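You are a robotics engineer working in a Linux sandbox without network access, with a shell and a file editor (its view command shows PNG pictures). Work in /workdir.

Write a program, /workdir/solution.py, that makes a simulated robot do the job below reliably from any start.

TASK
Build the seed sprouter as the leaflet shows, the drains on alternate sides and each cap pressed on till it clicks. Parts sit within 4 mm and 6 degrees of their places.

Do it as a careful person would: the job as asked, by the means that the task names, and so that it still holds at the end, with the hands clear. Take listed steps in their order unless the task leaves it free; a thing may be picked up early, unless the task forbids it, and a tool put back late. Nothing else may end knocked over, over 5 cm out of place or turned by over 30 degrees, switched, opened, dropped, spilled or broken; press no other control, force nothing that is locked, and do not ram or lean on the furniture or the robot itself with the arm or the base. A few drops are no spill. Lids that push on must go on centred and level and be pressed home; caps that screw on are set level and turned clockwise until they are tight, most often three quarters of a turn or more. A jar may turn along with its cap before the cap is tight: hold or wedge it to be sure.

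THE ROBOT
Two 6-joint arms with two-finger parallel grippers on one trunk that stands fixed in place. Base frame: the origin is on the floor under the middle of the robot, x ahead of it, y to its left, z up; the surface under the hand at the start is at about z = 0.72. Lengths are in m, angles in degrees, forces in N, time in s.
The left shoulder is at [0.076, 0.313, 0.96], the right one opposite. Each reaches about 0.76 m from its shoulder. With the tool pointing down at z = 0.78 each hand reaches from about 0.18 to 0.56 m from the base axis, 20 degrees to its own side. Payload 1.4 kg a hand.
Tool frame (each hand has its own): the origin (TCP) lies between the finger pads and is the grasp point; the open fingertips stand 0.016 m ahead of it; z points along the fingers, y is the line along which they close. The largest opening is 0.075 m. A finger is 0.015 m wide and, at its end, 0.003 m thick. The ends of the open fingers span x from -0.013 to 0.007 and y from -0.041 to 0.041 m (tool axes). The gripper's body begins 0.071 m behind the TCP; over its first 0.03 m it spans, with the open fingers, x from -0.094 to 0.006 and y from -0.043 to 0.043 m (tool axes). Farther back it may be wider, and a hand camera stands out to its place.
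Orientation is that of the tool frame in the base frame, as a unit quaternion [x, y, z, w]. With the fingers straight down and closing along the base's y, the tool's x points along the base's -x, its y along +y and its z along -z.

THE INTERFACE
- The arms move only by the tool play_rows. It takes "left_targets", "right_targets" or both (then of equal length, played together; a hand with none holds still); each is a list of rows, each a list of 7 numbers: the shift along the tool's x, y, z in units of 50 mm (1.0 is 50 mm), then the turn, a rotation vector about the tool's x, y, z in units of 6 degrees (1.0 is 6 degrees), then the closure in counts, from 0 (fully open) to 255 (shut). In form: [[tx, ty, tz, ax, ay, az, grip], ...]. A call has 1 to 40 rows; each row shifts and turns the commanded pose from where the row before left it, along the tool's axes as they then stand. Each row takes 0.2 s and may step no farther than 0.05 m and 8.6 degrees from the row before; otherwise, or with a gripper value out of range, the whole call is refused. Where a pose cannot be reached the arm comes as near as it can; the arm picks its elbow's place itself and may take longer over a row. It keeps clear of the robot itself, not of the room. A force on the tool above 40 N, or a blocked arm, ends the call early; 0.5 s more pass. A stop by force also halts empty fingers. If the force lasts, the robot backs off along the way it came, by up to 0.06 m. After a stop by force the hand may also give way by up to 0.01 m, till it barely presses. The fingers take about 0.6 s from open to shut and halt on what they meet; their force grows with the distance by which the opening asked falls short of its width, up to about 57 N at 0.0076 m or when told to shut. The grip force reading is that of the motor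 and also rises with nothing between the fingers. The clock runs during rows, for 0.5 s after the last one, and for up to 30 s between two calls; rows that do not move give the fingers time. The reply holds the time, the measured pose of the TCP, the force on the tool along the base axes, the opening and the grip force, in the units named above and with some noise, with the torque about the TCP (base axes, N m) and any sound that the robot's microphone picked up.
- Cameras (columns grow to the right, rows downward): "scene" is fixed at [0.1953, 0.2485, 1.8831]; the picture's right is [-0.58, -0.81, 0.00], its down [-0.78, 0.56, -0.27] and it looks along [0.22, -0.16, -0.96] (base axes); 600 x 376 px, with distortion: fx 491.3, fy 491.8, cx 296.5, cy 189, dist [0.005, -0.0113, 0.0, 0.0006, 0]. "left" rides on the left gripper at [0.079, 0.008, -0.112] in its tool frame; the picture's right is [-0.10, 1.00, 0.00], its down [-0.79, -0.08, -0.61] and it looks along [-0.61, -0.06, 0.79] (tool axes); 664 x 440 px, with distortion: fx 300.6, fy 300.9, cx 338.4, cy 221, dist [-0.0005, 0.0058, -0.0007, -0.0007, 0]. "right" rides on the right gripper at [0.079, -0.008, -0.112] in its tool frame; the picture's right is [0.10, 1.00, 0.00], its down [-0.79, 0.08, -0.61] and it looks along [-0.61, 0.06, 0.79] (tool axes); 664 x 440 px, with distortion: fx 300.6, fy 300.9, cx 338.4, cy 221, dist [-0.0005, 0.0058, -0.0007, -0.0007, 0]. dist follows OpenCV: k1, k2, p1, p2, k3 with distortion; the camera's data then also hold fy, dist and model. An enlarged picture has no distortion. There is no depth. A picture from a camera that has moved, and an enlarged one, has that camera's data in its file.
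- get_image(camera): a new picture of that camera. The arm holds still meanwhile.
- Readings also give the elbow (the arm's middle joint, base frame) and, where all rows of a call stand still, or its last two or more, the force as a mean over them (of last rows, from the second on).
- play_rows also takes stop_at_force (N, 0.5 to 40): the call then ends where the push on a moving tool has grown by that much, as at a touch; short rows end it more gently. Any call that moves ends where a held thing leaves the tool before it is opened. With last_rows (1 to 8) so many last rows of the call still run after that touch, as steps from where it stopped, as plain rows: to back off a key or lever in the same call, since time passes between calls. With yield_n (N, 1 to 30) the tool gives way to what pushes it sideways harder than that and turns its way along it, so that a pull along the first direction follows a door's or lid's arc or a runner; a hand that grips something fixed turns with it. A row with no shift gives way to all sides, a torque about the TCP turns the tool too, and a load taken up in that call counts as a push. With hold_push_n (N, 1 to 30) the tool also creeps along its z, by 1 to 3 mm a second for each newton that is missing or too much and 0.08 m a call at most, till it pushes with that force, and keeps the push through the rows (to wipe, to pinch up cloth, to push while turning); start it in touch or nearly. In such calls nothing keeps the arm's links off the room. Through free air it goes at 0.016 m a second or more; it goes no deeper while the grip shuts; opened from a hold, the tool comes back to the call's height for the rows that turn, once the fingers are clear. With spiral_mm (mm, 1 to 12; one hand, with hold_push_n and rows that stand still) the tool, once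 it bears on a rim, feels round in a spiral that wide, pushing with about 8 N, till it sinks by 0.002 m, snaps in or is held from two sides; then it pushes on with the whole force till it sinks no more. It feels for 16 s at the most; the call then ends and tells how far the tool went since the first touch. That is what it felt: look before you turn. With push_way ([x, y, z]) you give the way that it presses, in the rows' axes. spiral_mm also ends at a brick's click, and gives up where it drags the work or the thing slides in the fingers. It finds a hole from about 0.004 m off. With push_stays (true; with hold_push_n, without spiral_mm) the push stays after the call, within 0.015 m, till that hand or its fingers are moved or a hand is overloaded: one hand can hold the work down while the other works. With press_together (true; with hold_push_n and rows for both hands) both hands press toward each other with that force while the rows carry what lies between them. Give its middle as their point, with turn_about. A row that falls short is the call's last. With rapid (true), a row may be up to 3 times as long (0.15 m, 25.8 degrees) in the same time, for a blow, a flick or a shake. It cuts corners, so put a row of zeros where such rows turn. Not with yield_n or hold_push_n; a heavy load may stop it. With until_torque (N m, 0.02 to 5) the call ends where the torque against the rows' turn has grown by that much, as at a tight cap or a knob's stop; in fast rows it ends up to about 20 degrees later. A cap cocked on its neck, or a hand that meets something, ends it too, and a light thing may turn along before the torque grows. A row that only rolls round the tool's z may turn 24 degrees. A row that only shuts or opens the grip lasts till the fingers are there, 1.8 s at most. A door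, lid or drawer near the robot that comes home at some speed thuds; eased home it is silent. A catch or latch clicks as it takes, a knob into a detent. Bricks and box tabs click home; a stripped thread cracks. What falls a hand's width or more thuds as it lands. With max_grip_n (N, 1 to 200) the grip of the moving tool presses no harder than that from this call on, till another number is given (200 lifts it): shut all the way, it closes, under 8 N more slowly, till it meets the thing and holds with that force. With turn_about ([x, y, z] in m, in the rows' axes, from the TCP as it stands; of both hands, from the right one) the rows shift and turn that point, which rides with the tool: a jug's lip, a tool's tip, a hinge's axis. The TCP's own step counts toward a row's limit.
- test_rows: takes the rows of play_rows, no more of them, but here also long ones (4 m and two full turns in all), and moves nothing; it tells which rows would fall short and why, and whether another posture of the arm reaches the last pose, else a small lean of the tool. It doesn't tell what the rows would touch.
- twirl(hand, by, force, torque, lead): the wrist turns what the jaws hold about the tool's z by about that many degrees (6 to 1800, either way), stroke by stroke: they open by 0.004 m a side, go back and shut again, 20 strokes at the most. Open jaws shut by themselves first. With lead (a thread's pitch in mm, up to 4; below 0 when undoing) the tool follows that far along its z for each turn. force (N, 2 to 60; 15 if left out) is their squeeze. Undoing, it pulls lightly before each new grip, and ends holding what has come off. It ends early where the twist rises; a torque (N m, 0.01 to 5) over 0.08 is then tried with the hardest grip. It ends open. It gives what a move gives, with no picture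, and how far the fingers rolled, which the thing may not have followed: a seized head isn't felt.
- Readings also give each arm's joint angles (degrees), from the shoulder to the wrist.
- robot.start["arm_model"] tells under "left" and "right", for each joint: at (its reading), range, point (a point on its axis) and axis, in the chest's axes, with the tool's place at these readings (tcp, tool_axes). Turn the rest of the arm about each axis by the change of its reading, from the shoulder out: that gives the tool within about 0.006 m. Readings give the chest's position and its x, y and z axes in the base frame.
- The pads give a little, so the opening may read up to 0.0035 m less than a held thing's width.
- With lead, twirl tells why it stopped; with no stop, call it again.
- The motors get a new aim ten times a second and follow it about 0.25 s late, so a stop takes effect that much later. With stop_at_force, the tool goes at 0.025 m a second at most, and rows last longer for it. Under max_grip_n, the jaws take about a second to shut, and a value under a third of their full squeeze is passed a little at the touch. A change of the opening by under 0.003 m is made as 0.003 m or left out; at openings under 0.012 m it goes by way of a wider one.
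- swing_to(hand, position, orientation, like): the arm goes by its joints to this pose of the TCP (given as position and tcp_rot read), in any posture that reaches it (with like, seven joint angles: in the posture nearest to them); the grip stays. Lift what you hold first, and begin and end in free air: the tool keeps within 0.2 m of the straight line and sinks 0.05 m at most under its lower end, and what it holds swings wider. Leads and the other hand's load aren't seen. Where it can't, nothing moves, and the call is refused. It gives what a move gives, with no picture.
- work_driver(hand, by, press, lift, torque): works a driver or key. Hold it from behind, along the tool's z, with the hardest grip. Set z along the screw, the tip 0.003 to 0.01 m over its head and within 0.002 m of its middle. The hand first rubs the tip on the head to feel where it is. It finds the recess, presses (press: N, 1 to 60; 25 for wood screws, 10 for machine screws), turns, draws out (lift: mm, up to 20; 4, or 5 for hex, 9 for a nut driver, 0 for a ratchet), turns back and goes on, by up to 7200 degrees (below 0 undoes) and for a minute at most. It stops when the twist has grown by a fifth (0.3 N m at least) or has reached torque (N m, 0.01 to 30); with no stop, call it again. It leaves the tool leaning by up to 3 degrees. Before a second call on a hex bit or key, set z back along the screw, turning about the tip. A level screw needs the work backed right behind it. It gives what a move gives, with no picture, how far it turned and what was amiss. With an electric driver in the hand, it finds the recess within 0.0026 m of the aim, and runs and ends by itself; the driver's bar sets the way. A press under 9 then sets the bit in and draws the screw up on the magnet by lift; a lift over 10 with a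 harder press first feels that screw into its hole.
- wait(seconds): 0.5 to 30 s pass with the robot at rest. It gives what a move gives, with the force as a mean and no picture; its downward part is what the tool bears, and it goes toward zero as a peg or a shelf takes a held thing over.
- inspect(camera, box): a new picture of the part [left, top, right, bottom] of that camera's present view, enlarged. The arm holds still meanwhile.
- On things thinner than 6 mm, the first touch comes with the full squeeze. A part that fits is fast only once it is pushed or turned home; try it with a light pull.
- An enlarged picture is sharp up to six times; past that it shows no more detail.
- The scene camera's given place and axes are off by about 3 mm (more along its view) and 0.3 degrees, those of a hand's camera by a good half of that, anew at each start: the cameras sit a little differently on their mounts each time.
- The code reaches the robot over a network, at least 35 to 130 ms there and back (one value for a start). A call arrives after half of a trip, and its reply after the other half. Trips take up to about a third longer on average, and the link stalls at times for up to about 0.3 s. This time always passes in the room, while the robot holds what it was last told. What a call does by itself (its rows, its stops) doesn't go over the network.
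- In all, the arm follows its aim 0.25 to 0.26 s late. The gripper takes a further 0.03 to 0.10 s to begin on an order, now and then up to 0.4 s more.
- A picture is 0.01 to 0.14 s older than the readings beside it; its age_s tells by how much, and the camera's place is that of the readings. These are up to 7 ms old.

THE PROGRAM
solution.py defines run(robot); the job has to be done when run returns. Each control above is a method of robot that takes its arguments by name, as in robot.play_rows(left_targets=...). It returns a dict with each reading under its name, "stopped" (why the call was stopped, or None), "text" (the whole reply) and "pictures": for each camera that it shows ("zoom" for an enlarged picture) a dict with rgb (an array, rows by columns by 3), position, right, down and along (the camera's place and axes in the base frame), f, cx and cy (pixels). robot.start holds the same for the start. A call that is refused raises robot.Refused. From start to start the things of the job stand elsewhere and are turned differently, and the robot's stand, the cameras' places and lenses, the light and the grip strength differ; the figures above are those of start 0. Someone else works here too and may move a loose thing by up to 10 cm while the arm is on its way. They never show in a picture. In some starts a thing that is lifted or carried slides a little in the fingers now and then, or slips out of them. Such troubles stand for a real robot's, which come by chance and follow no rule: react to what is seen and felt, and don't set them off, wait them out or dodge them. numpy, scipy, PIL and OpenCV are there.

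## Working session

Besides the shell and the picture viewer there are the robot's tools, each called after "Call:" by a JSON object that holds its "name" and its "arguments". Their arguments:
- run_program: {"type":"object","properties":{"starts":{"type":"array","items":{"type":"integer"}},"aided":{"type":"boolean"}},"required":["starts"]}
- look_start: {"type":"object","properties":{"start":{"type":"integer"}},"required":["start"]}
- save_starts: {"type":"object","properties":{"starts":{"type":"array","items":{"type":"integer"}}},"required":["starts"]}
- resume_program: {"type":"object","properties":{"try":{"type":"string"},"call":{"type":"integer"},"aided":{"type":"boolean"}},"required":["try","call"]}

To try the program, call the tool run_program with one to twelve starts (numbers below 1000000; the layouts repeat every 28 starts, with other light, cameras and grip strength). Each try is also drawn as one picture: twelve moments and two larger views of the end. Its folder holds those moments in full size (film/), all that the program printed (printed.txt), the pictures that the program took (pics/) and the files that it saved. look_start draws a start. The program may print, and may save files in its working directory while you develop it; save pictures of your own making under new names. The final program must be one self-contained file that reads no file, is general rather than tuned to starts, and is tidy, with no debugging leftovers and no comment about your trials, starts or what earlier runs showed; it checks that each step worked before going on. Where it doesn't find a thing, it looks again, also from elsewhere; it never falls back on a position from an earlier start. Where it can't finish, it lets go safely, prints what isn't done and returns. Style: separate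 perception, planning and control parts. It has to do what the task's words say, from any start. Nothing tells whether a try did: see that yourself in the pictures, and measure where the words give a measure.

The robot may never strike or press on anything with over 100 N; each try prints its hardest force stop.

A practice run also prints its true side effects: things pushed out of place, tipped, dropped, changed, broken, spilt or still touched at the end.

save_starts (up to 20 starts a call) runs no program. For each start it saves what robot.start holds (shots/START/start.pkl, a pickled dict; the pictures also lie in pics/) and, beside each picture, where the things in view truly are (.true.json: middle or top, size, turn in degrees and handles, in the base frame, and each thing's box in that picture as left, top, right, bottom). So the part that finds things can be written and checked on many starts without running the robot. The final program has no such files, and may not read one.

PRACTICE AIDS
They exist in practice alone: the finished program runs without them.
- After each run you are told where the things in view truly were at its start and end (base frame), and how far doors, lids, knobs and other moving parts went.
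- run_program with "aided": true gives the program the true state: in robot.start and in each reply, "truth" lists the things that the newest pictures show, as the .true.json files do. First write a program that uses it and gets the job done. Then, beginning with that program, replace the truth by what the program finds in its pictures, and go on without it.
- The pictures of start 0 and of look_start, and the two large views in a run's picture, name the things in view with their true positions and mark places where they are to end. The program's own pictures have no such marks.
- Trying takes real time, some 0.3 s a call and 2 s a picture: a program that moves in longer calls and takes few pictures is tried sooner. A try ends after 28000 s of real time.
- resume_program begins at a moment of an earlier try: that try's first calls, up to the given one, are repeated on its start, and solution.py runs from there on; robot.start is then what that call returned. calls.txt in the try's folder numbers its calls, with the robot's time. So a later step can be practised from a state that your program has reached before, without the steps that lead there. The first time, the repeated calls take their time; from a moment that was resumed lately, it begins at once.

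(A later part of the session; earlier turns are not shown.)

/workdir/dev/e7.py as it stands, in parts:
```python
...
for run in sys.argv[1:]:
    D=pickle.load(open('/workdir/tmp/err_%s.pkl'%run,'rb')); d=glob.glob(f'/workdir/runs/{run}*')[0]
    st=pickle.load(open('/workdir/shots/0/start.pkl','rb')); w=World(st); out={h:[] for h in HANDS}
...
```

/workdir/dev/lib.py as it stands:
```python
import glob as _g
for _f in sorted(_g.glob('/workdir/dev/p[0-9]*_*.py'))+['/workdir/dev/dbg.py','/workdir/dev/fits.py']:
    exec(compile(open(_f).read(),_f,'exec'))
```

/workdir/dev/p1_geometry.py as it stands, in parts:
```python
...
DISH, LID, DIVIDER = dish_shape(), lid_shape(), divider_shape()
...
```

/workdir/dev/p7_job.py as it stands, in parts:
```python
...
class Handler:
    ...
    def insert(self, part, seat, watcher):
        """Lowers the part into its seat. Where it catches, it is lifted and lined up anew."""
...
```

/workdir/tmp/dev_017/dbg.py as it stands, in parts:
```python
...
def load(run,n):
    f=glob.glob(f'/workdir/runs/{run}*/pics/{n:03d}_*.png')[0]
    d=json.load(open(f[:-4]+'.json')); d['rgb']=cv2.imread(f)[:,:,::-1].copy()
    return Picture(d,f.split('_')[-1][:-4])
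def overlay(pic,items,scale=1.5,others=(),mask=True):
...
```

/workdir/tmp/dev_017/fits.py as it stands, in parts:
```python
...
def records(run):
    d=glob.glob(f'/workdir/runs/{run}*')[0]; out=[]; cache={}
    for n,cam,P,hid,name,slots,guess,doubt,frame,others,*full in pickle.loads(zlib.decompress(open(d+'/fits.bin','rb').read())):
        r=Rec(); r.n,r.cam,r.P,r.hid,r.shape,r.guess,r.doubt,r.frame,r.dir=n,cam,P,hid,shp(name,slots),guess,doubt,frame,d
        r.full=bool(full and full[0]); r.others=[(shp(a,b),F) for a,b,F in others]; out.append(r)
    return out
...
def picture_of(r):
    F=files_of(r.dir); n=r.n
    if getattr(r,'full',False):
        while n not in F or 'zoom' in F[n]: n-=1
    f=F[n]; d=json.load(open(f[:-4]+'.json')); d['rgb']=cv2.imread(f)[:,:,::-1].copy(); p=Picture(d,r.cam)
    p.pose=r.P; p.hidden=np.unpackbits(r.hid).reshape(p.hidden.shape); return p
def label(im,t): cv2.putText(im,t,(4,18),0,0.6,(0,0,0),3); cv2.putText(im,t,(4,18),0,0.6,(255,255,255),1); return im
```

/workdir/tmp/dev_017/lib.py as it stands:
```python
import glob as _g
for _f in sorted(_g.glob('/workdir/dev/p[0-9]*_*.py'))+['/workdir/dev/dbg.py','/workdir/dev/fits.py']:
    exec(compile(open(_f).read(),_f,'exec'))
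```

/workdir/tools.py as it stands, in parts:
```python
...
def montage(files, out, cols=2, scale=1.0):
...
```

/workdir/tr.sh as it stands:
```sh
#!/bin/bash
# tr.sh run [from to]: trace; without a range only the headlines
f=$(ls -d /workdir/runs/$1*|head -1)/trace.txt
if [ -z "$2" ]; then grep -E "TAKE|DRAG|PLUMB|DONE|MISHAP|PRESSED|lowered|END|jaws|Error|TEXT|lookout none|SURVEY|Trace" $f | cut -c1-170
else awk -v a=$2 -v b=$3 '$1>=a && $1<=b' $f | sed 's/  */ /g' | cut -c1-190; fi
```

Call:
{"name": "run_program", "arguments": {"starts": [4,12,28,30,32,33,34,35,36,37,40,41]}}

```text
start 4: the program ran to its end; ended at 856 s after 703 calls; force stops 0; side effects: none; picture: runs/018_start4/film.png
truly, at the start (base frame, m): green seed tray middle [0.254, 0.091, 0.741], turned 12.0 degrees; white tray divider middle [0.33, -0.352, 0.739], turned -121.0 degrees; green seed tray middle [0.358, 0.318, 0.741], turned -96.0 degrees; white tray divider middle [0.31, -0.386, 0.739], turned -121.0 degrees; green seed tray middle [0.415, 0.487, 0.741], turned -72.0 degrees; white tray divider middle [0.289, -0.421, 0.739], turned -121.0 degrees; blue water tray middle [0.422, -0.215, 0.741], turned -90.0 degrees; sprouter lid middle [0.603, -0.191, 0.74], turned 91.0 degrees; red siphon cap middle [0.489, 0.262, 0.73], turned 176.0 degrees; red siphon cap middle [0.568, 0.167, 0.73], turned -39.0 degrees; red siphon cap middle [0.425, 0.056, 0.73], turned -55.0 degrees; red siphon cap middle [0.487, 0.154, 0.73], turned -40.0 degrees; yellow vent cap middle [0.586, 0.055, 0.728], turned 91.0 degrees; white drip dish middle [0.422, -0.05, 0.743], turned -90.0 degrees; divider holder middle [0.31, -0.386, 0.728], turned -121.0 degrees; froth sieve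 middle [0.397, -0.55, 0.734], turned -90.0 degrees
truly, at the end (base frame, m): green seed tray middle [0.424, -0.051, 0.815], turned 90.0 degrees; white tray divider middle [0.423, -0.051, 0.781], turned -90.0 degrees; green seed tray middle [0.423, -0.051, 0.78], turned -90.0 degrees; white tray divider middle [0.423, -0.051, 0.816], turned -90.0 degrees; green seed tray middle [0.425, -0.052, 0.85], turned -90.0 degrees; white tray divider middle [0.424, -0.052, 0.851], turned -90.0 degrees; blue water tray middle [0.425, -0.053, 0.885], turned 90.0 degrees; sprouter lid middle [0.426, -0.054, 0.919], turned 90.0 degrees; red siphon cap middle [0.425, -0.02, 0.885], turned -129.0 degrees; red siphon cap middle [0.423, -0.084, 0.78], turned -72.0 degrees; red siphon cap middle [0.424, -0.018, 0.815], turned -85.0 degrees; yellow vent cap middle [0.426, -0.054, 0.938], turned 45.0 degrees; divider holder middle [0.309, -0.388, 0.728], turned -121.0 degrees; froth sieve middle [0.397, -0.55, 0.734], turned -90.0 degrees; feed hopper middle [0.517, -0.55, 0.741], turned -90.0 degrees; white drip dish middle [0.422, -0.05, 0.743], turned -90.0 degrees
the siphon cap does not line up
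the siphon cap does not line up
The sprouter is built.

start 12: the program ran to its end; ended at 950 s after 790 calls; force stops 0; side effects: none; picture: runs/018_start12/film.png
truly, at the start (base frame, m): green seed tray middle [0.46, 0.266, 0.741], turned -81.0 degrees; white tray divider middle [0.44, -0.178, 0.739], turned -82.0 degrees; green seed tray middle [0.528, 0.44, 0.741], turned 80.0 degrees; white tray divider middle [0.446, -0.218, 0.739], turned -82.0 degrees; green seed tray middle [0.531, 0.61, 0.741], turned -103.0 degrees; white tray divider middle [0.451, -0.257, 0.739], turned -82.0 degrees; blue water tray middle [0.446, -0.063, 0.741], turned -91.0 degrees; sprouter lid middle [0.644, -0.099, 0.74], turned -86.0 degrees; red siphon cap middle [0.654, 0.461, 0.73], turned -37.0 degrees; red siphon cap middle [0.621, 0.329, 0.73], turned -91.0 degrees; red siphon cap middle [0.699, 0.488, 0.73], turned -77.0 degrees; red siphon cap middle [0.641, 0.536, 0.73], turned 177.0 degrees; yellow vent cap middle [0.248, 0.523, 0.728], turned 169.0 degrees; white drip dish middle [0.472, 0.1, 0.743], turned -90.0 degrees; divider holder middle [0.446, -0.218, 0.728], turned -82.0 degrees; froth sieve middle [0.447, -0.4, 0.734], turned -90.0 degrees
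truly, at the end (base frame, m): green seed tray middle [0.472, 0.101, 0.78], turned -90.0 degrees; white tray divider middle [0.474, 0.102, 0.851], turned -90.0 degrees; green seed tray middle [0.473, 0.101, 0.815], turned 90.0 degrees; white tray divider middle [0.474, 0.102, 0.816], turned -90.0 degrees; green seed tray middle [0.473, 0.102, 0.85], turned -90.0 degrees; white tray divider middle [0.473, 0.101, 0.781], turned -90.0 degrees; blue water tray middle [0.474, 0.102, 0.885], turned 90.0 degrees; sprouter lid middle [0.474, 0.102, 0.919], turned -90.0 degrees; yellow vent cap middle [0.474, 0.102, 0.938], turned 64.0 degrees; froth sieve middle [0.447, -0.4, 0.734], turned -90.0 degrees; divider holder middle [0.446, -0.218, 0.728], turned -82.0 degrees; juicer lid middle [0.472, -0.532, 0.768], turned 90.0 degrees; feed hopper middle [0.567, -0.4, 0.741], turned -90.0 degrees; white drip dish middle [0.473, 0.1, 0.743], turned -90.0 degrees; grey pulp cup middle [0.452, -0.665, 0.767], turned -90.0 degrees
the divider does not line up
the divider does not line up
The sprouter is built.

start 28: the program ran to its end; ended at 751 s after 647 calls; force stops 0; side effects: none; picture: runs/018_start28/film.png
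truly, at the start (base frame, m): green seed tray middle [0.468, 0.275, 0.741], turned -12.0 degrees; white tray divider middle [0.423, -0.263, 0.739], turned -109.0 degrees; green seed tray middle [0.606, 0.548, 0.741], turned 59.0 degrees; white tray divider middle [0.41, -0.301, 0.739], turned -109.0 degrees; green seed tray middle [0.263, 0.524, 0.741], turned 140.0 degrees; white tray divider middle [0.397, -0.339, 0.739], turned -109.0 degrees; blue water tray middle [0.39, -0.117, 0.741], turned -80.0 degrees; sprouter lid middle [0.588, -0.196, 0.74], turned -88.0 degrees; red siphon cap middle [0.305, 0.185, 0.73], turned 46.0 degrees; red siphon cap middle [0.559, 0.148, 0.73], turned 58.0 degrees; red siphon cap middle [0.49, 0.438, 0.73], turned 102.0 degrees; red siphon cap middle [0.558, 0.054, 0.73], turned -55.0 degrees; yellow vent cap middle [0.6, 0.269, 0.728], turned 163.0 degrees; divider holder middle [0.41, -0.301, 0.728], turned -109.0 degrees; white drip dish middle [0.422, 0.05, 0.743], turned -90.0 degrees; froth sieve middle [0.397, -0.45, 0.734], turned -90.0 degrees
truly, at the end (base frame, m): green seed tray middle [0.423, 0.05, 0.78], turned -90.0 degrees; white tray divider middle [0.424, 0.05, 0.816], turned -90.0 degrees; green seed tray middle [0.424, 0.05, 0.85], turned -90.0 degrees; white tray divider middle [0.423, 0.05, 0.781], turned -90.0 degrees; green seed tray middle [0.423, 0.051, 0.815], turned 90.0 degrees; white tray divider middle [0.425, 0.051, 0.851], turned -90.0 degrees; blue water tray middle [0.425, 0.05, 0.885], turned 90.0 degrees; sprouter lid middle [0.425, 0.051, 0.919], turned -90.0 degrees; red siphon cap middle [0.424, 0.017, 0.85], turned 28.0 degrees; red siphon cap middle [0.425, 0.083, 0.885],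 turned -55.0 degrees; yellow vent cap middle [0.425, 0.051, 0.938], turned 133.0 degrees; divider holder middle [0.41, -0.302, 0.728], turned -109.0 degrees; froth sieve middle [0.397, -0.45, 0.734], turned -90.0 degrees; feed hopper middle [0.517, -0.45, 0.741], turned -90.0 degrees; juicer lid middle [0.422, -0.582, 0.768], turned 90.0 degrees; white drip dish middle [0.422, 0.05, 0.743], turned -90.0 degrees
The sprouter is built.

start 30: the program ran to its end; ended at 766 s after 640 calls; force stops 0; side effects: none; picture: runs/018_start30/film.png
truly, at the start (base frame, m): green seed tray middle [0.524, 0.18, 0.741], turned 178.0 degrees; white tray divider middle [0.501, -0.271, 0.739], turned -81.0 degrees; green seed tray middle [0.331, 0.286, 0.741], turned -57.0 degrees; white tray divider middle [0.507, -0.311, 0.739], turned -81.0 degrees; green seed tray middle [0.414, 0.521, 0.741], turned -71.0 degrees; white tray divider middle [0.514, -0.35, 0.739], turned -81.0 degrees; blue water tray middle [0.57, -0.062, 0.741], turned 1.0 degrees; sprouter lid middle [0.319, -0.183, 0.74], turned 155.0 degrees; red siphon cap middle [0.521, 0.401, 0.73], turned 29.0 degrees; red siphon cap middle [0.469, 0.314, 0.73], turned 118.0 degrees; red siphon cap middle [0.494, 0.356, 0.73], turned 18.0 degrees; red siphon cap middle [0.645, 0.205, 0.73], turned -82.0 degrees; yellow vent cap middle [0.671, 0.369, 0.728], turned 132.0 degrees; froth sieve middle [0.397, -0.5, 0.734], turned -90.0 degrees; juicer lid middle [0.422, -0.632, 0.768], turned 90.0 degrees; feed hopper middle [0.517, -0.5, 0.741], turned -90.0 degrees
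truly, at the end (base frame, m): green seed tray middle [0.422, -0.001, 0.815], turned 90.0 degrees; white tray divider middle [0.423, 0.0, 0.781], turned -90.0 degrees; green seed tray middle [0.422, 0.0, 0.78], turned -90.0 degrees; white tray divider middle [0.422, -0.001, 0.816], turned -90.0 degrees; green seed tray middle [0.423, -0.001, 0.85], turned -90.0 degrees; white tray divider middle [0.423, 0.0, 0.851], turned -90.0 degrees; blue water tray middle [0.424, -0.001, 0.885], turned 90.0 degrees; sprouter lid middle [0.425, -0.001, 0.919], turned -180.0 degrees; red siphon cap middle [0.424, 0.032, 0.885], turned -156.0 degrees; yellow vent cap middle [0.425, -0.001, 0.938], turned 72.0 degrees; froth sieve middle [0.397, -0.5, 0.734], turned -90.0 degrees; divider holder middle [0.507, -0.311, 0.728], turned -81.0 degrees; feed hopper middle [0.517, -0.5, 0.741], turned -90.0 degrees; juicer lid middle [0.422, -0.632, 0.768], turned 90.0 degrees; white drip dish middle [0.422, 0.0, 0.743], turned -90.0 degrees
The sprouter is built.

start 32: the program ran to its end; ended at 793 s after 707 calls; force stops 0; side effects: none; picture: runs/018_start32/film.png
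truly, at the start (base frame, m): green seed tray middle [0.254, 0.091, 0.741], turned 12.0 degrees; white tray divider middle [0.331, -0.352, 0.739], turned -121.0 degrees; green seed tray middle [0.358, 0.319, 0.741], turned -96.0 degrees; white tray divider middle [0.31, -0.386, 0.739], turned -121.0 degrees; green seed tray middle [0.415, 0.488, 0.741], turned -72.0 degrees; white tray divider middle [0.289, -0.421, 0.739], turned -121.0 degrees; blue water tray middle [0.422, -0.215, 0.741], turned -90.0 degrees; sprouter lid middle [0.603, -0.191, 0.74], turned 91.0 degrees; red siphon cap middle [0.489, 0.262, 0.73], turned 176.0 degrees; red siphon cap middle [0.567, 0.167, 0.73], turned -39.0 degrees; red siphon cap middle [0.425, 0.056, 0.73], turned -55.0 degrees; red siphon cap middle [0.487, 0.154, 0.73], turned -40.0 degrees; yellow vent cap middle [0.586, 0.055, 0.728], turned 91.0 degrees; white drip dish middle [0.422, -0.05, 0.743], turned -90.0 degrees; divider holder middle [0.31, -0.386, 0.728], turned -121.0 degrees
truly, at the end (base frame, m): green seed tray middle [0.424, -0.051, 0.815], turned 90.0 degrees; white tray divider middle [0.423, -0.051, 0.781], turned -90.0 degrees; green seed tray middle [0.423, -0.051, 0.78], turned -90.0 degrees; white tray divider middle [0.425, -0.051, 0.816], turned -90.0 degrees; green seed tray middle [0.424, -0.051, 0.85], turned -90.0 degrees; white tray divider middle [0.424, -0.052, 0.851], turned -90.0 degrees; blue water tray middle [0.423, -0.051, 0.885], turned 90.0 degrees; sprouter lid middle [0.423, -0.05, 0.919], turned 90.0 degrees; red siphon cap middle [0.423, -0.018, 0.885], turned -129.0 degrees; red siphon cap middle [0.423, -0.084, 0.78], turned -146.0 degrees; red siphon cap middle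 [0.424, -0.018, 0.815], turned -100.0 degrees; yellow vent cap middle [0.423, -0.05, 0.938], turned 45.0 degrees; divider holder middle [0.31, -0.387, 0.728], turned -121.0 degrees; froth sieve middle [0.397, -0.55, 0.734], turned -90.0 degrees; feed hopper middle [0.517, -0.55, 0.741], turned -90.0 degrees; white drip dish middle [0.422, -0.05, 0.743], turned -90.0 degrees
the siphon cap does not line up
The sprouter is built.

start 33: the program ran to its end; ended at 789 s after 664 calls; force stops 0; side effects: none; picture: runs/018_start33/film.png
truly, at the start (base frame, m): green seed tray middle [0.453, 0.259, 0.741], turned -89.0 degrees; white tray divider middle [0.44, -0.227, 0.739], turned -94.0 degrees; green seed tray middle [0.34, 0.449, 0.741], turned 97.0 degrees; white tray divider middle [0.437, -0.267, 0.739], turned -94.0 degrees; green seed tray middle [0.333, 0.618, 0.741], turned -11.0 degrees; white tray divider middle [0.434, -0.307, 0.739], turned -94.0 degrees; blue water tray middle [0.432, -0.068, 0.741], turned -93.0 degrees; sprouter lid middle [0.793, -0.199, 0.74], turned -21.0 degrees; red siphon cap middle [0.694, 0.508, 0.73], turned 6.0 degrees; red siphon cap middle [0.465, 0.489, 0.73], turned 83.0 degrees; red siphon cap middle [0.467, 0.435, 0.73], turned 23.0 degrees; red siphon cap middle [0.685, 0.47, 0.73], turned -107.0 degrees; white drip dish middle [0.472, 0.1, 0.743], turned -90.0 degrees; divider holder middle [0.437, -0.267, 0.728], turned -94.0 degrees; froth sieve middle [0.447, -0.4, 0.734], turned -90.0 degrees
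truly, at the end (base frame, m): green seed tray middle [0.473, 0.1, 0.78], turned -90.0 degrees; green seed tray middle [0.474, 0.1, 0.815], turned 90.0 degrees; green seed tray middle [0.475, 0.1, 0.85], turned -90.0 degrees; blue water tray middle [0.475, 0.099, 0.885], turned 90.0 degrees; sprouter lid middle [0.476, 0.1, 0.919], turned 0.0 degrees; red siphon cap middle [0.475, 0.132, 0.885], turned -8.0 degrees; red siphon cap middle [0.474, 0.133, 0.815], turned -22.0 degrees; red siphon cap middle [0.473, 0.067, 0.78], turned -82.0 degrees; yellow vent cap middle [0.476, 0.1, 0.938], turned -42.0 degrees; froth sieve middle [0.447, -0.4, 0.734], turned -90.0 degrees; divider holder middle [0.438, -0.263, 0.728], turned -94.0 degrees; juicer lid middle [0.472, -0.532, 0.768], turned 90.0 degrees; feed hopper middle [0.567, -0.4, 0.741], turned -90.0 degrees; white drip dish middle [0.472, 0.1, 0.743], turned -90.0 degrees; grey pulp cup middle [0.452, -0.665, 0.767], turned -90.0 degrees
The sprouter is built.

start 34: the program ran to its end; ended at 849 s after 705 calls; force stops 0; side effects: none; picture: runs/018_start34/film.png
truly, at the start (base frame, m): green seed tray middle [0.251, 0.119, 0.741], turned -122.0 degrees; white tray divider middle [0.492, -0.269, 0.739], turned -63.0 degrees; green seed tray middle [0.435, 0.336, 0.741], turned 47.0 degrees; white tray divider middle [0.51, -0.305, 0.739], turned -63.0 degrees; green seed tray middle [0.403, 0.521, 0.741], turned -7.0 degrees; white tray divider middle [0.529, -0.34, 0.739], turned -63.0 degrees; blue water tray middle [0.415, -0.146, 0.741], turned -90.0 degrees; sprouter lid middle [0.582, -0.03, 0.74], turned -10.0 degrees; red siphon cap middle [0.571, 0.588, 0.73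], turned 136.0 degrees; red siphon cap middle [0.712, 0.334, 0.73], turned -105.0 degrees; red siphon cap middle [0.538, 0.076, 0.73], turned 176.0 degrees; red siphon cap middle [0.554, 0.477, 0.73], turned 85.0 degrees; yellow vent cap middle [0.55, 0.188, 0.728], turned 119.0 degrees; white drip dish middle [0.422, 0.0, 0.743], turned -90.0 degrees; divider holder middle [0.51, -0.305, 0.728], turned -63.0 degrees
truly, at the end (base frame, m): green seed tray middle [0.424, -0.003, 0.85], turned -90.0 degrees; white tray divider middle [0.422, -0.001, 0.781], turned -90.0 degrees; green seed tray middle [0.423, -0.002, 0.815], turned 90.0 degrees; white tray divider middle [0.423, -0.001, 0.816], turned -90.0 degrees; green seed tray middle [0.423, -0.001, 0.78], turned -90.0 degrees; white tray divider middle [0.424, -0.003, 0.851], turned -90.0 degrees; blue water tray middle [0.425, -0.002, 0.885], turned 90.0 degrees; sprouter lid middle [0.424, -0.002, 0.919], turned 0.0 degrees; red siphon cap middle [0.424, 0.031, 0.885], turned -89.0 degrees; yellow vent cap middle [0.424, -0.002, 0.938], turned 89.0 degrees; froth sieve middle [0.397, -0.5, 0.734], turned -90.0 degrees; divider holder middle [0.511, -0.305, 0.728], turned -63.0 degrees; feed hopper middle [0.517, -0.5, 0.741], turned -90.0 degrees; juicer lid middle [0.422, -0.632, 0.768], turned 90.0 degrees; white drip dish middle [0.422, -0.001, 0.743], turned -90.0 degrees
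the left arm was stopped: stopped in row 8 (left hand): the held thing left the tool; the commanded pose is now the measured one
The sprouter is built.

start 35: the program ran to its end; ended at 761 s after 665 calls; force stops 0; side effects: none; picture: runs/018_start35/film.png
truly, at the start (base frame, m): green seed tray middle [0.434, 0.28, 0.741], turned -10.0 degrees; white tray divider middle [0.476, -0.194, 0.739], turned -89.0 degrees; green seed tray middle [0.497, 0.446, 0.741], turned -1.0 degrees; white tray divider middle [0.476, -0.234, 0.739], turned -89.0 degrees; green seed tray middle [0.412, 0.629, 0.741], turned -130.0 degrees; white tray divider middle [0.477, -0.274, 0.739], turned -89.0 degrees; blue water tray middle [0.434, -0.074, 0.741], turned -84.0 degrees; sprouter lid middle [0.734, -0.194, 0.74], turned -60.0 degrees; red siphon cap middle [0.598, 0.36, 0.73], turned -17.0 degrees; red siphon cap middle [0.648, 0.147, 0.73], turned -9.0 degrees; red siphon cap middle [0.582, 0.24, 0.73], turned 113.0 degrees; red siphon cap middle [0.54, 0.249, 0.73], turned -127.0 degrees; yellow vent cap middle [0.711, 0.417, 0.728], turned 161.0 degrees; white drip dish middle [0.472, 0.1, 0.743], turned -90.0 degrees; divider holder middle [0.476, -0.234, 0.728], turned -89.0 degrees
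truly, at the end (base frame, m): green seed tray middle [0.475, 0.099, 0.85], turned -90.0 degrees; white tray divider middle [0.475, 0.1, 0.851], turned -90.0 degrees; green seed tray middle [0.474, 0.099, 0.78], turned -90.0 degrees; white tray divider middle [0.474, 0.099, 0.816], turned -90.0 degrees; green seed tray middle [0.474, 0.099, 0.815], turned 90.0 degrees; white tray divider middle [0.474, 0.099, 0.781], turned -90.0 degrees; blue water tray middle [0.474, 0.1, 0.885], turned 90.0 degrees; sprouter lid middle [0.474, 0.1, 0.919], turned 0.0 degrees; red siphon cap middle [0.474, 0.133, 0.885], turned 36.0 degrees; red siphon cap middle [0.474, 0.132, 0.815], turned 113.0 degrees; yellow vent cap middle [0.474, 0.1, 0.938], turned 116.0 degrees; froth sieve middle [0.447, -0.4, 0.734], turned -90.0 degrees; divider holder middle [0.476, -0.235, 0.728], turned -89.0 degrees; juicer lid middle [0.472, -0.532, 0.768], turned 90.0 degrees; feed hopper middle [0.567, -0.4, 0.741], turned -90.0 degrees; white drip dish middle [0.473, 0.1, 0.743], turned -90.0 degrees
The sprouter is built.

start 36: the program ran to its end; ended at 741 s after 654 calls; force stops 0; side effects: none; picture: runs/018_start36/film.png
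truly, at the start (base frame, m): green seed tray middle [0.432, 0.176, 0.741], turned -175.0 degrees; white tray divider middle [0.342, -0.242, 0.739], turned -111.0 degrees; green seed tray middle [0.408, 0.332, 0.741], turned -87.0 degrees; white tray divider middle [0.327, -0.279, 0.739], turned -111.0 degrees; green seed tray middle [0.341, 0.508, 0.741], turned 38.0 degrees; white tray divider middle [0.313, -0.316, 0.739], turned -111.0 degrees; blue water tray middle [0.494, -0.177, 0.741], turned 177.0 degrees; sprouter lid middle [0.613, -0.356, 0.74], turned 166.0 degrees; red siphon cap middle [0.542, 0.327, 0.73], turned -175.0 degrees; red siphon cap middle [0.758, 0.289, 0.73], turned -35.0 degrees; red siphon cap middle [0.599, 0.108, 0.73], turned 141.0 degrees; red siphon cap middle [0.598, 0.411, 0.73], turned -74.0 degrees; yellow vent cap middle [0.53, 0.377, 0.728], turned 44.0 degrees; white drip dish middle [0.422, 0.0, 0.743], turned -90.0 degrees; divider holder middle [0.327, -0.279, 0.728], turned -111.0 degrees
truly, at the end (base frame, m): green seed tray middle [0.423, -0.002, 0.815], turned 90.0 degrees; green seed tray middle [0.423, -0.001, 0.78], turned -90.0 degrees; green seed tray middle [0.424, -0.002, 0.85], turned -90.0 degrees; blue water tray middle [0.425, -0.002, 0.885], turned 90.0 degrees; sprouter lid middle [0.425, -0.003, 0.919], turned 180.0 degrees; red siphon cap middle [0.423, -0.034, 0.78], turned -95.0 degrees; red siphon cap middle [0.424, -0.035, 0.85], turned 111.0 degrees; yellow vent cap middle [0.425, -0.003, 0.938], turned -15.0 degrees; divider holder middle [0.327, -0.279, 0.728], turned -111.0 degrees; froth sieve middle [0.397, -0.5, 0.734], turned -90.0 degrees; feed hopper middle [0.517, -0.5, 0.741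], turned -90.0 degrees; juicer lid middle [0.422, -0.632, 0.768], turned 90.0 degrees; white drip dish middle [0.422, 0.0, 0.743], turned -90.0 degrees
The sprouter is built.

start 37: the program ran to its end; ended at 1499 s after 1417 calls; force stops 0; side effects: none; picture: runs/018_start37/film.png
truly, at the start (base frame, m): green seed tray middle [0.529, 0.133, 0.741], turned -90.0 degrees; white tray divider middle [0.408, -0.363, 0.739], turned -71.0 degrees; green seed tray middle [0.531, 0.32, 0.741], turned -10.0 degrees; white tray divider middle [0.421, -0.401, 0.739], turned -71.0 degrees; green seed tray middle [0.231, 0.406, 0.741], turned -29.0 degrees; white tray divider middle [0.433, -0.439, 0.739], turned -71.0 degrees; blue water tray middle [0.377, -0.213, 0.741], turned -107.0 degrees; sprouter lid middle [0.599, -0.37, 0.74], turned -105.0 degrees; red siphon cap middle [0.493, 0.477, 0.73], turned -55.0 degrees; red siphon cap middle [0.301, 0.179, 0.73], turned -60.0 degrees; red siphon cap middle [0.622, -0.024, 0.73], turned 25.0 degrees; red siphon cap middle [0.399, 0.235, 0.73], turned -108.0 degrees; yellow vent cap middle [0.654, 0.389, 0.728], turned -83.0 degrees; white drip dish middle [0.422, -0.05, 0.743], turned -90.0 degrees; divider holder middle [0.421, -0.401, 0.728], turned -71.0 degrees; froth sieve middle [0.397, -0.55, 0.734], turned -90.0 degrees
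truly, at the end (base frame, m): green seed tray middle [0.423, -0.05, 0.78], turned -90.0 degrees; green seed tray middle [0.423, -0.049, 0.815], turned 90.0 degrees; green seed tray middle [0.424, -0.049, 0.85], turned -90.0 degrees; white tray divider middle [0.572, -0.218, 0.721], turned -92.0 degrees; blue water tray middle [0.377, -0.213, 0.741], turned -107.0 degrees; sprouter lid middle [0.599, -0.37, 0.74], turned -105.0 degrees; red siphon cap middle [0.493, 0.477, 0.73], turned -55.0 degrees; red siphon cap middle [0.622, -0.024, 0.73], turned 25.0 degrees; yellow vent cap middle [0.654, 0.389, 0.728], turned -83.0 degrees; divider holder middle [0.421, -0.401, 0.728], turned -71.0 degrees; froth sieve middle [0.397, -0.55, 0.734], turned -90.0 degrees; feed hopper middle [0.517, -0.55, 0.741], turned -90.0 degrees; white drip dish middle [0.422, -0.05, 0.743], turned -90.0 degrees; juicer lid middle [0.422, -0.682, 0.768], turned 90.0 degrees
the right arm was stopped: stopped in row 11 (right hand): the held thing left the tool; the commanded pose is now the measured one
no divider is within reach
no divider is within reach
no divider is within reach
no divider is within reach
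no divider is within reach
no divider is within reach
no divider is within reach
no divider is within reach
no divider is within reach
no divider is within reach
no divider is within reach
no divider is within reach
no divider is within reach
Not done: divider, siphon cap, water tray, siphon cap, lid, vent cap

start 40: the program ran to its end; ended at 917 s after 789 calls; force stops 0; side effects: none; picture: runs/018_start40/film.png
truly, at the start (base frame, m): green seed tray middle [0.461, 0.266, 0.741], turned -81.0 degrees; white tray divider middle [0.44, -0.178, 0.739], turned -82.0 degrees; green seed tray middle [0.529, 0.44, 0.741], turned 80.0 degrees; white tray divider middle [0.446, -0.218, 0.739], turned -82.0 degrees; green seed tray middle [0.532, 0.61, 0.741], turned -103.0 degrees; white tray divider middle [0.451, -0.257, 0.739], turned -82.0 degrees; blue water tray middle [0.446, -0.063, 0.741], turned -91.0 degrees; sprouter lid middle [0.644, -0.1, 0.74], turned -86.0 degrees; red siphon cap middle [0.654, 0.461, 0.73], turned -38.0 degrees; red siphon cap middle [0.621, 0.329, 0.73], turned -91.0 degrees; red siphon cap middle [0.699, 0.488, 0.73], turned -77.0 degrees; red siphon cap middle [0.641, 0.536, 0.73], turned 177.0 degrees; yellow vent cap middle [0.248, 0.523, 0.728], turned 169.0 degrees; white drip dish middle [0.472, 0.1, 0.743], turned -90.0 degrees; divider holder middle [0.446, -0.218, 0.728], turned -82.0 degrees
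truly, at the end (base frame, m): green seed tray middle [0.474, 0.099, 0.78], turned -90.0 degrees; white tray divider middle [0.476, 0.099, 0.851], turned -90.0 degrees; green seed tray middle [0.474, 0.099, 0.815], turned 90.0 degrees; green seed tray middle [0.475, 0.099, 0.85], turned -90.0 degrees; blue water tray middle [0.476, 0.099, 0.885], turned 90.0 degrees; sprouter lid middle [0.476, 0.098, 0.919], turned -90.0 degrees; red siphon cap middle [0.475, 0.066, 0.85], turned 116.0 degrees; yellow vent cap middle [0.476, 0.098, 0.938], turned 67.0 degrees; froth sieve middle [0.447, -0.4, 0.734], turned -90.0 degrees; divider holder middle [0.446, -0.218, 0.728], turned -82.0 degrees; juicer lid middle [0.472, -0.532, 0.768], turned 90.0 degrees; feed hopper middle [0.567, -0.4, 0.741], turned -90.0 degrees; white drip dish middle [0.473, 0.1, 0.743], turned -90.0 degrees; grey pulp cup middle [0.452, -0.665, 0.767], turned -90.0 degrees
the divider does not sit right
the right arm was stopped: stopped in row 20 (right hand): the held thing left the tool; the commanded pose is now the measured one
The sprouter is built.

start 41: the program ran to its end; ended at 910 s after 753 calls; force stops 0; side effects: none; picture: runs/018_start41/film.png
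truly, at the start (base frame, m): green seed tray middle [0.708, 0.043, 0.741], turned 170.0 degrees; white tray divider middle [0.399, -0.26, 0.739], turned -67.0 degrees; green seed tray middle [0.339, 0.292, 0.741], turned 133.0 degrees; white tray divider middle [0.414, -0.297, 0.739], turned -67.0 degrees; green seed tray middle [0.362, 0.499, 0.741], turned 135.0 degrees; white tray divider middle [0.43, -0.334, 0.739], turned -67.0 degrees; blue water tray middle [0.464, -0.11, 0.741], turned -13.0 degrees; sprouter lid middle [0.651, -0.155, 0.74], turned 110.0 degrees; red siphon cap middle [0.577, 0.409, 0.73], turned 56.0 degrees; red siphon cap middle [0.649, 0.44, 0.73], turned -22.0 degrees; red siphon cap middle [0.476, 0.155, 0.73], turned 64.0 degrees; red siphon cap middle [0.581, 0.287, 0.73], turned -150.0 degrees; yellow vent cap middle [0.557, 0.211, 0.728], turned 79.0 degrees; white drip dish middle [0.522, 0.05, 0.743], turned -90.0 degrees; divider holder middle [0.414, -0.297, 0.728], turned -67.0 degrees
truly, at the end (base frame, m): green seed tray middle [0.523, 0.051, 0.78], turned -90.0 degrees; green seed tray middle [0.524, 0.051, 0.815], turned 90.0 degrees; green seed tray middle [0.525, 0.051, 0.85], turned -90.0 degrees; blue water tray middle [0.526, 0.051, 0.885], turned 90.0 degrees; sprouter lid middle [0.526, 0.051, 0.919], turned 90.0 degrees; red siphon cap middle [0.523, 0.018, 0.78], turned -20.0 degrees; red siphon cap middle [0.525, 0.084, 0.885], turned -51.0 degrees; red siphon cap middle [0.524, 0.084, 0.815], turned 173.0 degrees; yellow vent cap middle [0.526, 0.051, 0.938], turned 64.0 degrees; divider holder middle [0.415, -0.298, 0.728], turned -67.0 degrees; froth sieve middle [0.497, -0.45, 0.734], turned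 -90.0 degrees; juicer lid middle [0.522, -0.582, 0.768], turned 90.0 degrees; feed hopper middle [0.617, -0.45, 0.741], turned -90.0 degrees
the siphon cap is not where it was
the divider does not line up
The sprouter is built.
```

```bash
cd /workdir; for s in 4 33 41 36; do echo "== $s"; grep -h -E "PLUMB|plumb from|END stack|SURVEY" runs/018_start$s/trace.txt | cut -c1-200; done; grep -h SURVEY runs/018_start*/trace.txt | cut -c1-200
```

```text
== 4
  59   51.8 SURVEY missing [] errors [array([ 0.2,  0.7, -0.1, -3.8,  1.7,  2. ]), array([-0.2,  0.9, -0.1, -2.3, -1.2,  0.6])]
 250  274.7   plumb from [ 0.4 -0.4]
 252  274.7   PLUMB [0. 0.]
 386  440.0   plumb from [ 1.1 -0.5]
 387  440.0   PLUMB [ 1.4 -0.9]
 535  628.9   plumb from [ 1.5 -1.2]
 536  628.9   PLUMB [ 2.5 -1.9]
 618  745.3   plumb from [ 2.1 -2.3]
 619  745.3   PLUMB [ 3.1 -2.7]
 694  844.2   plumb from [ 3.4 -2.4]
 698  845.7   PLUMB [ 3.3 -3.6]
 703  855.5 END stack seed(-0.4,-0.2) seed(1.0,-1.1) seed(2.3,-1.9) wate(2.8,-3.1) lid(3.3,-3.6)
== 33
  63   48.7 SURVEY missing [] errors [array([ 0.3,  0.7, -0.1,  1.9,  1.1,  1.1]), array([-0. ,  0.9, -0.1,  4.1, -0.3,  1.2])]
 201  209.7   plumb from [-0.4 -0. ]
 203  209.7   PLUMB [-0.1 -0.1]
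 341  369.9   plumb from [ 0.1 -0.4]
 343  369.9   PLUMB [-0.2 -0.7]
 480  539.3   plumb from [ 1.1 -1.2]
 481  539.3   PLUMB [ 2.1 -2.4]
 580  682.7   plumb from [ 2.5 -2.3]
 581  682.7   PLUMB [ 3.8 -2.9]
 658  779.0   plumb from [ 3.6 -1.5]
 659  779.0   PLUMB [ 3.9 -1.5]
 664  789.3 END stack seed(-0.0,-0.2) seed(0.0,-0.4) seed(2.1,-1.8) wate(3.5,-2.6) lid(4.0,-1.5)
== 41
  63   51.5 SURVEY missing [] errors [array([ 0.2,  0.7, -0.1,  3.1,  0.6, -0.3]), array([-0.3,  0.8, -0.1,  0.3, -1. , -0.7])]
 232  250.4   plumb from [-0.1  0.2]
 234  250.4   PLUMB [-0.3  0.3]
 395  439.6   plumb from [0.4 0.1]
 396  439.6   PLUMB [0.7 0.1]
 544  637.2   plumb from [0.6 1.5]
 545  637.2   PLUMB [1.9 1.1]
 650  781.3   plumb from [2.6 1.8]
 651  781.3   PLUMB [3.3 1.9]
 747  898.7   plumb from [2.9 1.8]
 748  898.7   PLUMB [3.4 1.1]
 753  909.7 END stack seed(-0.1,0.6) seed(1.1,0.6) seed(2.1,1.6) wate(3.0,1.9) lid(3.3,1.1)
== 36
  60   44.5 SURVEY missing [] errors [array([-0.5,  0.4,  0. , -2.2, -1.7,  3.6]), array([ 0.5,  0.6, -0.1,  0.8,  1.6,  2.6])]
 217  224.1   plumb from [-0.4 -0. ]
 219  224.1   PLUMB [-0.4 -0.2]
 348  375.0   plumb from [-0.5 -0.8]
 349  375.0   PLUMB [-0.5 -1.2]
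 489  537.1   plumb from [-0.1 -2.7]
 490  537.1   PLUMB [ 1.3 -3.6]
 572  637.2   plumb from [ 2.3 -2.1]
 573  637.2   PLUMB [ 3.5 -2.9]
 648  730.6   plumb from [ 3.5 -2.3]
 649  730.6   PLUMB [ 3.4 -2.8]
 654  740.7 END stack seed(-0.3,-0.2) seed(-0.2,-0.9) seed(1.2,-2.7) wate(2.9,-2.5) lid(3.4,-2.8)
  64   51.8 SURVEY missing [] errors [array([-0.1,  0.9,  0.1,  1.6, -0.3,  2.7]), array([-0.4,  0.7,  0.1,  9.7, -2.1, -1.6])]
  64   47.3 SURVEY missing [] errors [array([ 0.2,  1.3, -0.2,  2. ,  0.9, -0.8]), array([ 0.5,  1. , -0.1,  3.6,  1.8,  1.1])]
  64   51.8 SURVEY missing [] errors [array([ 0.4,  0.6, -0.3,  2.6,  1.2,  0.9]), array([ 0.1,  0.6, -0.1,  0.4,  0.5,  1.7])]
  62   53.5 SURVEY missing [] errors [array([ 0.3,  0.6, -0.1, -3.6,  1.6,  2.2]), array([-0.2,  0.8, -0.1, -2. , -0.9,  0.5])]
  63   48.7 SURVEY missing [] errors [array([ 0.3,  0.7, -0.1,  1.9,  1.1,  1.1]), array([-0. ,  0.9, -0.1,  4.1, -0.3,  1.2])]
  63   52.1 SURVEY missing [] errors [array([-0.1,  0.6, -0. , -5. ,  0. ,  0.4]), array([ 0.5,  0.8, -0.3, -1.8,  2.1,  4.4])]
  62   48.6 SURVEY missing [] errors [array([ 0.5,  0.5, -0.3, -1.7,  1.8, -4.4]), array([ 0.1,  0.8, -0.1,  1.2, -0. , -1.2])]
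  60   44.5 SURVEY missing [] errors [array([-0.5,  0.4,  0. , -2.2, -1.7,  3.6]), array([ 0.5,  0.6, -0.1,  0.8,  1.6,  2.6])]
  60   54.2 SURVEY missing ['divider holder'] errors [array([-0.4,  0.8, -0.1,  1.5, -1.6,  0.7]), array([-0.3,  0.8, -0.3, -1.3, -1.3,  1.1])]
  59   51.8 SURVEY missing [] errors [array([ 0.2,  0.7, -0.1, -3.8,  1.7,  2. ]), array([-0.2,  0.9, -0.1, -2.3, -1.2,  0.6])]
  62   51.4 SURVEY missing [] errors [array([-0.1,  0.7, -0. ,  2.2, -0.4,  2.5]), array([-0.3,  0.9,  0.1,  9.8, -2.2, -1.6])]
  63   51.5 SURVEY missing [] errors [array([ 0.2,  0.7, -0.1,  3.1,  0.6, -0.3]), array([-0.3,  0.8, -0.1,  0.3, -1. , -0.7])]
```

```bash
cd /workdir && cat dev/show.py; ./tr.sh 018_start4 690 700 | cut -c1-220; grep -h lookout runs/018_start4/trace.txt; rm -f tmp/a.png; cd dev && python3 show.py 018_start4 0.8 3 387 536 619 695 696 698
```

```text
from lib import *
# show.py run scale cols n n n..
R=records(sys.argv[1]); ims=[]
for n in sys.argv[4:]:
    k=int(n.split(':')[1]) if ':' in n else 0
    r=[r for r in R if r.n==int(n.split(':')[0])][k]; p=picture_of(r)
    ims.append(label(overlay(p,[(r.shape,r.frame)],float(sys.argv[2]),r.others),'%s %s'%(n,r.cam)))
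montage(ims,'/workdir/tmp/a.png',int(sys.argv[3]))
 690 839.9 play l 2 d=2.5 g255 (429.4 -41.0 222.1) F [1.9, -1.5, 5.0] o=26.9 
 690 839.9 lowered [0.4 -0.3 1.6|-0.5 -0.6 -0.0] lag 2.0
 691 839.9 fit r x6.0 vent cap n39 m0.96 0.00 r0.00 s0.96 [1.0 -0.7 0.3|-0.1 -0.1 -0.0] sd [1.2 1.2 1.2|0.7 0.8 0.9]
 692 841.3 play l 3 d=16.3 g255 (429.1 -40.0 221.2) F [1.8, -2.2, 8.6] o=26.9 
 692 841.3 pushed 6.0 F [ 1.8 -2.2 8.6] drift [-0.3 1.0 -0.9|0.0 -0.1 0.1]
 693 842.6 play l 3 d=10.7 g255 (428.0 -40.2 219.6) F [2.4, -2.9, 12.0] o=26.9 
 693 842.6 TEXT heard: snap
 693 842.6 pushed 9.5 F [ 2.4 -2.9 12. ] drift [-1.4 0.8 -1.6|-0.0 -0.1 -0.1]
 694 844.2 play l 5 d=26.9 g255 (429.1 -41.2 221.0) F [-2.0, 0.8, 3.0] o=26.9 
 694 844.2 pushed 0.0 F [-2. 0.8 3. ] drift [-0.3 -0.2 1.4|-0.2 -0.2 0.1]
 694 844.2 PRESSED clicked True
 694 844.2 plumb from [ 3.4 -2.4]
 694 844.2 loosen lid 1.5
 695 844.2 fit r x3.2 lid n90 m0.89 0.58 r0.00 s0.79 [0.6 -0.7 -0.4|0.0 0.0 0.4] sd [2.3 2.3 0.9|0.4 0.4 0.8]
 695 844.2 fit r x3.2 lid n90 m0.89 0.58 r0.00 s0.79 [0.6 -0.7 -0.4|0.1 0.0 0.4] sd [4.8 4.8 0.9|0.4 0.4 2.9]
 695 844.2 loosen drip dish 0.7
 696 844.2 fit r x4.0 drip dish n21 m0.99 0.00 r0.00 s0.99 [0.6 0.8 0.0|0.2 -0.0 -0.2] sd [2.7 2.7 1.2|0.5 0.5 1.5]
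 696 844.2 inch [-2. 2.2 -0. ] lag 1.4
 697 845.7 play l 2 d=3.0 g255 (429.0 -40.8 221.2) F [1.9, -3.7, 4.6] o=26.9 
 697 845.7 loosen lid 1.5
 698 845.7 fit r x3.2 lid n91 m0.89 0.57 r0.00 s0.78 [0.0 0.2 -0.2|0.0 -0.0 0.1] sd [2.2 2.3 0.7|0.3 0.3 0.8]
 698 845.7 fit r x3.2 lid n91 m0.89 0.57 r0.00 s0.78 [0.0 0.2 -0.2|0.0 -0.0 0.1] sd [4.8 4.8 0.8|0.4 0.4 2.9]
 698 845.7 loosen drip dish 0.7
 698 845.7 PLUMB [ 3.3 -3.6]
 698 845.7 let go at [0.5 0.2 1.1|-1.0 -1.1 -0.0]
 699 847.2 play l 2 d=0.0 g133 (428.1 -40.3 220.5) F [1.1, -0.5, 0.2] o=36.0 
 699 847.2 loosen vent cap 1.0
 700 849.1 play l 6 d=45.9 g133 (428.4 -40.8 262.3) F [-1.3, 1.4, -1.9] o=36.0 
  73   69.2   lookout [-159. -186.  242.]
 110  115.9   lookout [-144.  240.  206.]
 167  181.1   lookout [-192.  204.  196.]
 195  214.2   lookout [-192.  204.  196.]
 221  243.9   lookout [-138.  255.  282.]
 269  302.0   lookout [-160. -186.  242.]
 311  358.0   lookout [-144.  240.  206.]
 357  408.8   lookout [-222. -171.  196.]
 404  467.0   lookout [  24. -330.  228.]
 444  525.0   lookout [-77. 269. 206.]
 500  589.4   lookout [-196. -199.  196.]
 554  663.9   lookout [ -6. 331. 228.]
 594  719.8   lookout [-222. -170.  196.]
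 636  774.0   lookout [-77. 269. 196.]
 671  820.3   lookout [-184. -211.  192.]Traceback (most recent call last):
  File "/workdir/dev/show.py", line 6, in <module>
    r=[r for r in R if r.n==int(n.split(':')[0])][k]; p=picture_of(r)
      ~~~~~~~~~~~~~~~~~~~~~~~~~~~~~~~~~~~~~~~~~~~^^^
IndexError: list index out of range
```

View /workdir/tmp/a.png

```text
The path /workdir/tmp/a.png does not exist. Please provide a valid path.
```

```bash
cd /workdir && rm -f tmp/a.png; cd dev && cat > w2.py <<'EOF'
from lib import *
R=records(sys.argv[1]); ims=[]
for n in sys.argv[2:]:
    r=[r for r in R if r.n==int(n)][0]; p=picture_of(r)
    d=[o for o in r.others if o[0] is DISH]
    it=[(r.shape,r.frame)]
    im=overlay(p,it,0.8,r.others)
    ims.append(label(im,'%s %s'%(n,r.cam)))
montage(ims,'/workdir/tmp/a.png',3)
EOF
python3 w2.py 018_start4 251 252 387 619 695 696
```

```text
Traceback (most recent call last):
  File "/workdir/dev/w2.py", line 4, in <module>
    r=[r for r in R if r.n==int(n)][0]; p=picture_of(r)
      ~~~~~~~~~~~~~~~~~~~~~~~~~~~~~^^^
IndexError: list index out of range
```

View /workdir/tmp/a.png

```text
The path /workdir/tmp/a.png does not exist. Please provide a valid path.
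```

```bash
cd /workdir && ./tr.sh 018_start4 250 252 | cut -c1-200;./tr.sh 018_start4 386 388 | cut -c1-200; ./tr.sh 018_start4 618 620 | cut -c1-200; ls -la runs/018_start4/ | head -20; python3 - <<'EOF'
import sys; sys.path.insert(0,'/workdir/dev')
from lib import *
R=records('018_start4/'); print(len(R),[r.n for r in R][-30:])
print(glob.glob('/workdir/runs/018_start4*'))
EOF
```

```text
 250 274.7 play r 3 d=16.1 g255 (422.9 -88.9 69.9) F [-4.1, -2.5, 6.5] o=17.7 
 250 274.7 pushed 0.0 F [-4.1 -2.5 6.5] drift [0.1 0.6 1.5|0.4 0.0 0.1]
 250 274.7 PRESSED clicked True
 250 274.7 plumb from [ 0.4 -0.4]
 250 274.7 loosen seed tray 1.5
 251 274.7 fit l x2.8 seed tray n140 m0.90 0.61 r0.56 s0.74 [0.4 -0.0 -0.2|-0.0 -0.1 0.1] sd [2.2 2.3 0.9|0.4 0.4 0.8]
 251 274.7 fit l x2.8 seed tray n140 m0.90 0.61 r0.56 s0.74 [0.4 -0.0 -0.2|-0.0 -0.1 0.1] sd [4.8 4.8 0.9|0.4 0.4 2.9]
 251 274.7 loosen drip dish 0.7
 252 274.7 fit l x3.7 drip dish n36 m0.87 0.77 r0.00 s0.84 [0.5 -0.3 0.5|-0.1 0.2 0.1] sd [1.4 1.4 1.0|0.4 0.4 0.8]
 252 274.7 fit l x3.7 drip dish n36 m0.87 0.77 r0.00 s0.84 [0.5 -0.3 0.5|-0.1 0.2 0.1] sd [4.5 4.5 1.0|0.4 0.4 2.9]
 252 274.7 PLUMB [0. 0.]
 252 274.7 let go at [-0.1 -0.2 -0.5|0.2 0.4 -0.0]
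 386 440.0 play l 4 d=18.0 g255 (425.4 -9.6 105.0) F [-5.2, 3.1, 2.8] o=17.3 
 386 440.0 pushed 0.0 F [-5.2 3.1 2.8] drift [-0.6 -0.5 1.5|0.4 0.1 0.2]
 386 440.0 PRESSED clicked True
 386 440.0 plumb from [ 1.1 -0.5]
 386 440.0 loosen seed tray 1.5
 387 440.0 fit r x2.9 seed tray n143 m0.92 0.58 r0.58 s0.75 [0.3 -0.4 -0.1|0.0 0.0 -0.0] sd [2.2 2.2 0.7|0.3 0.3 0.8]
 387 440.0 fit r x2.9 seed tray n143 m0.92 0.58 r0.58 s0.75 [0.3 -0.4 -0.0|-0.0 0.0 -0.0] sd [4.8 4.8 0.7|0.4 0.4 2.9]
 387 440.0 loosen drip dish 0.7
 387 440.0 PLUMB [ 1.4 -0.9]
 387 440.0 let go at [-1.1 -0.8 0.2|0.4 0.1 -0.0]
 388 441.4 play l 2 d=0.0 g163 (425.3 -9.8 103.6) F [-2.4, 1.3, 1.0] o=27.5 
 388 441.4 loosen siphon cap 1.0
 618 745.3 play l 5 d=22.2 g255 (427.4 -7.5 172.9) F [1.8, -1.4, 6.0] o=17.7 
 618 745.3 pushed 0.0 F [ 1.8 -1.4 6. ] drift [-0.8 -0.5 1.9|-0.2 -0.1 -0.1]
 618 745.3 PRESSED clicked True
 618 745.3 plumb from [ 2.1 -2.3]
 618 745.3 loosen water tray 1.5
 619 745.3 fit r x2.9 water tray n145 m0.90 0.90 r0.72 s0.86 [1.1 -0.4 -0.1|-0.0 0.0 -0.1] sd [2.2 2.2 0.7|0.3 0.3 0.8]
 619 745.3 fit r x2.9 water tray n145 m0.90 0.90 r0.71 s0.86 [1.1 -0.4 -0.1|-0.0 0.0 -0.1] sd [4.8 4.8 0.7|0.4 0.4 2.9]
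 619 745.3 loosen drip dish 0.7
 619 745.3 PLUMB [ 3.1 -2.7]
 619 745.3 let go at [-1.0 -0.7 0.1|-0.6 -0.3 -0.0]
 620 746.9 play l 2 d=0.0 g163 (427.8 -6.4 171.7) F [0.2, -0.5, 1.1] o=27.5 
 620 746.9 loosen siphon cap 1.0
total 3540
drwxr-xr-x  4 agent agent    4096 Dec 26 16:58 .
drwxr-xr-x 58 agent agent    4096 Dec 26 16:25 ..
-rw-r--r--  1 agent agent   14633 Jan  1  1970 calls.txt
drwxr-xr-x  2 agent agent    4096 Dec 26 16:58 film
-rw-r--r--  1 agent agent 1553766 Jan  1  1970 film.png
-rw-r--r--  1 agent agent 1619999 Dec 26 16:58 fits.bin
drwxr-xr-x  2 agent agent   20480 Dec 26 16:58 pics
-rw-r--r--  1 agent agent  132011 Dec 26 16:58 plays.bin
-rw-r--r--  1 agent agent      87 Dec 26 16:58 printed.txt
-rw-r--r--  1 agent agent  113970 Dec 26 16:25 solution.py
-rw-r--r--  1 agent agent  131509 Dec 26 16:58 trace.txtTraceback (most recent call last):
  File "<stdin>", line 3, in <module>
  File "/workdir/dev/fits.py", line 7, in records
    for n,cam,P,hid,name,slots,guess,doubt,frame,others,*full in pickle.loads(zlib.decompress(open(d+'/fits.bin','rb').read())):
                                                                                              ~~~~^^^^^^^^^^^^^^^^^^^^
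NotADirectoryError: [Errno 20] Not a directory: '/workdir/runs/018_start4/plays.bin/fits.bin'
```

```bash
cd /workdir && cat tr.sh; sed -i "s#glob.glob(f'/workdir/runs/{run}\*')\[0\]#f'/workdir/runs/{run}'#" dev/fits.py dev/e1.py dev/e7.py dev/k1.py; sed -i "s#runs/{run}\*/pics#runs/{run}/pics#" dev/dbg.py; cd dev; rm -f ../tmp/a.png; python3 w2.py 018_start4 251 252 387 619 695 696
```

```text
#!/bin/bash
# tr.sh run [from to]: trace; without a range only the headlines
f=$(ls -d /workdir/runs/$1*|head -1)/trace.txt
if [ -z "$2" ]; then grep -E "TAKE|DRAG|PLUMB|DONE|MISHAP|PRESSED|lowered|END|jaws|Error|TEXT|lookout none|SURVEY|Trace" $f | cut -c1-170
else awk -v a=$2 -v b=$3 '$1>=a && $1<=b' $f | sed 's/  */ /g' | cut -c1-190; fi
```

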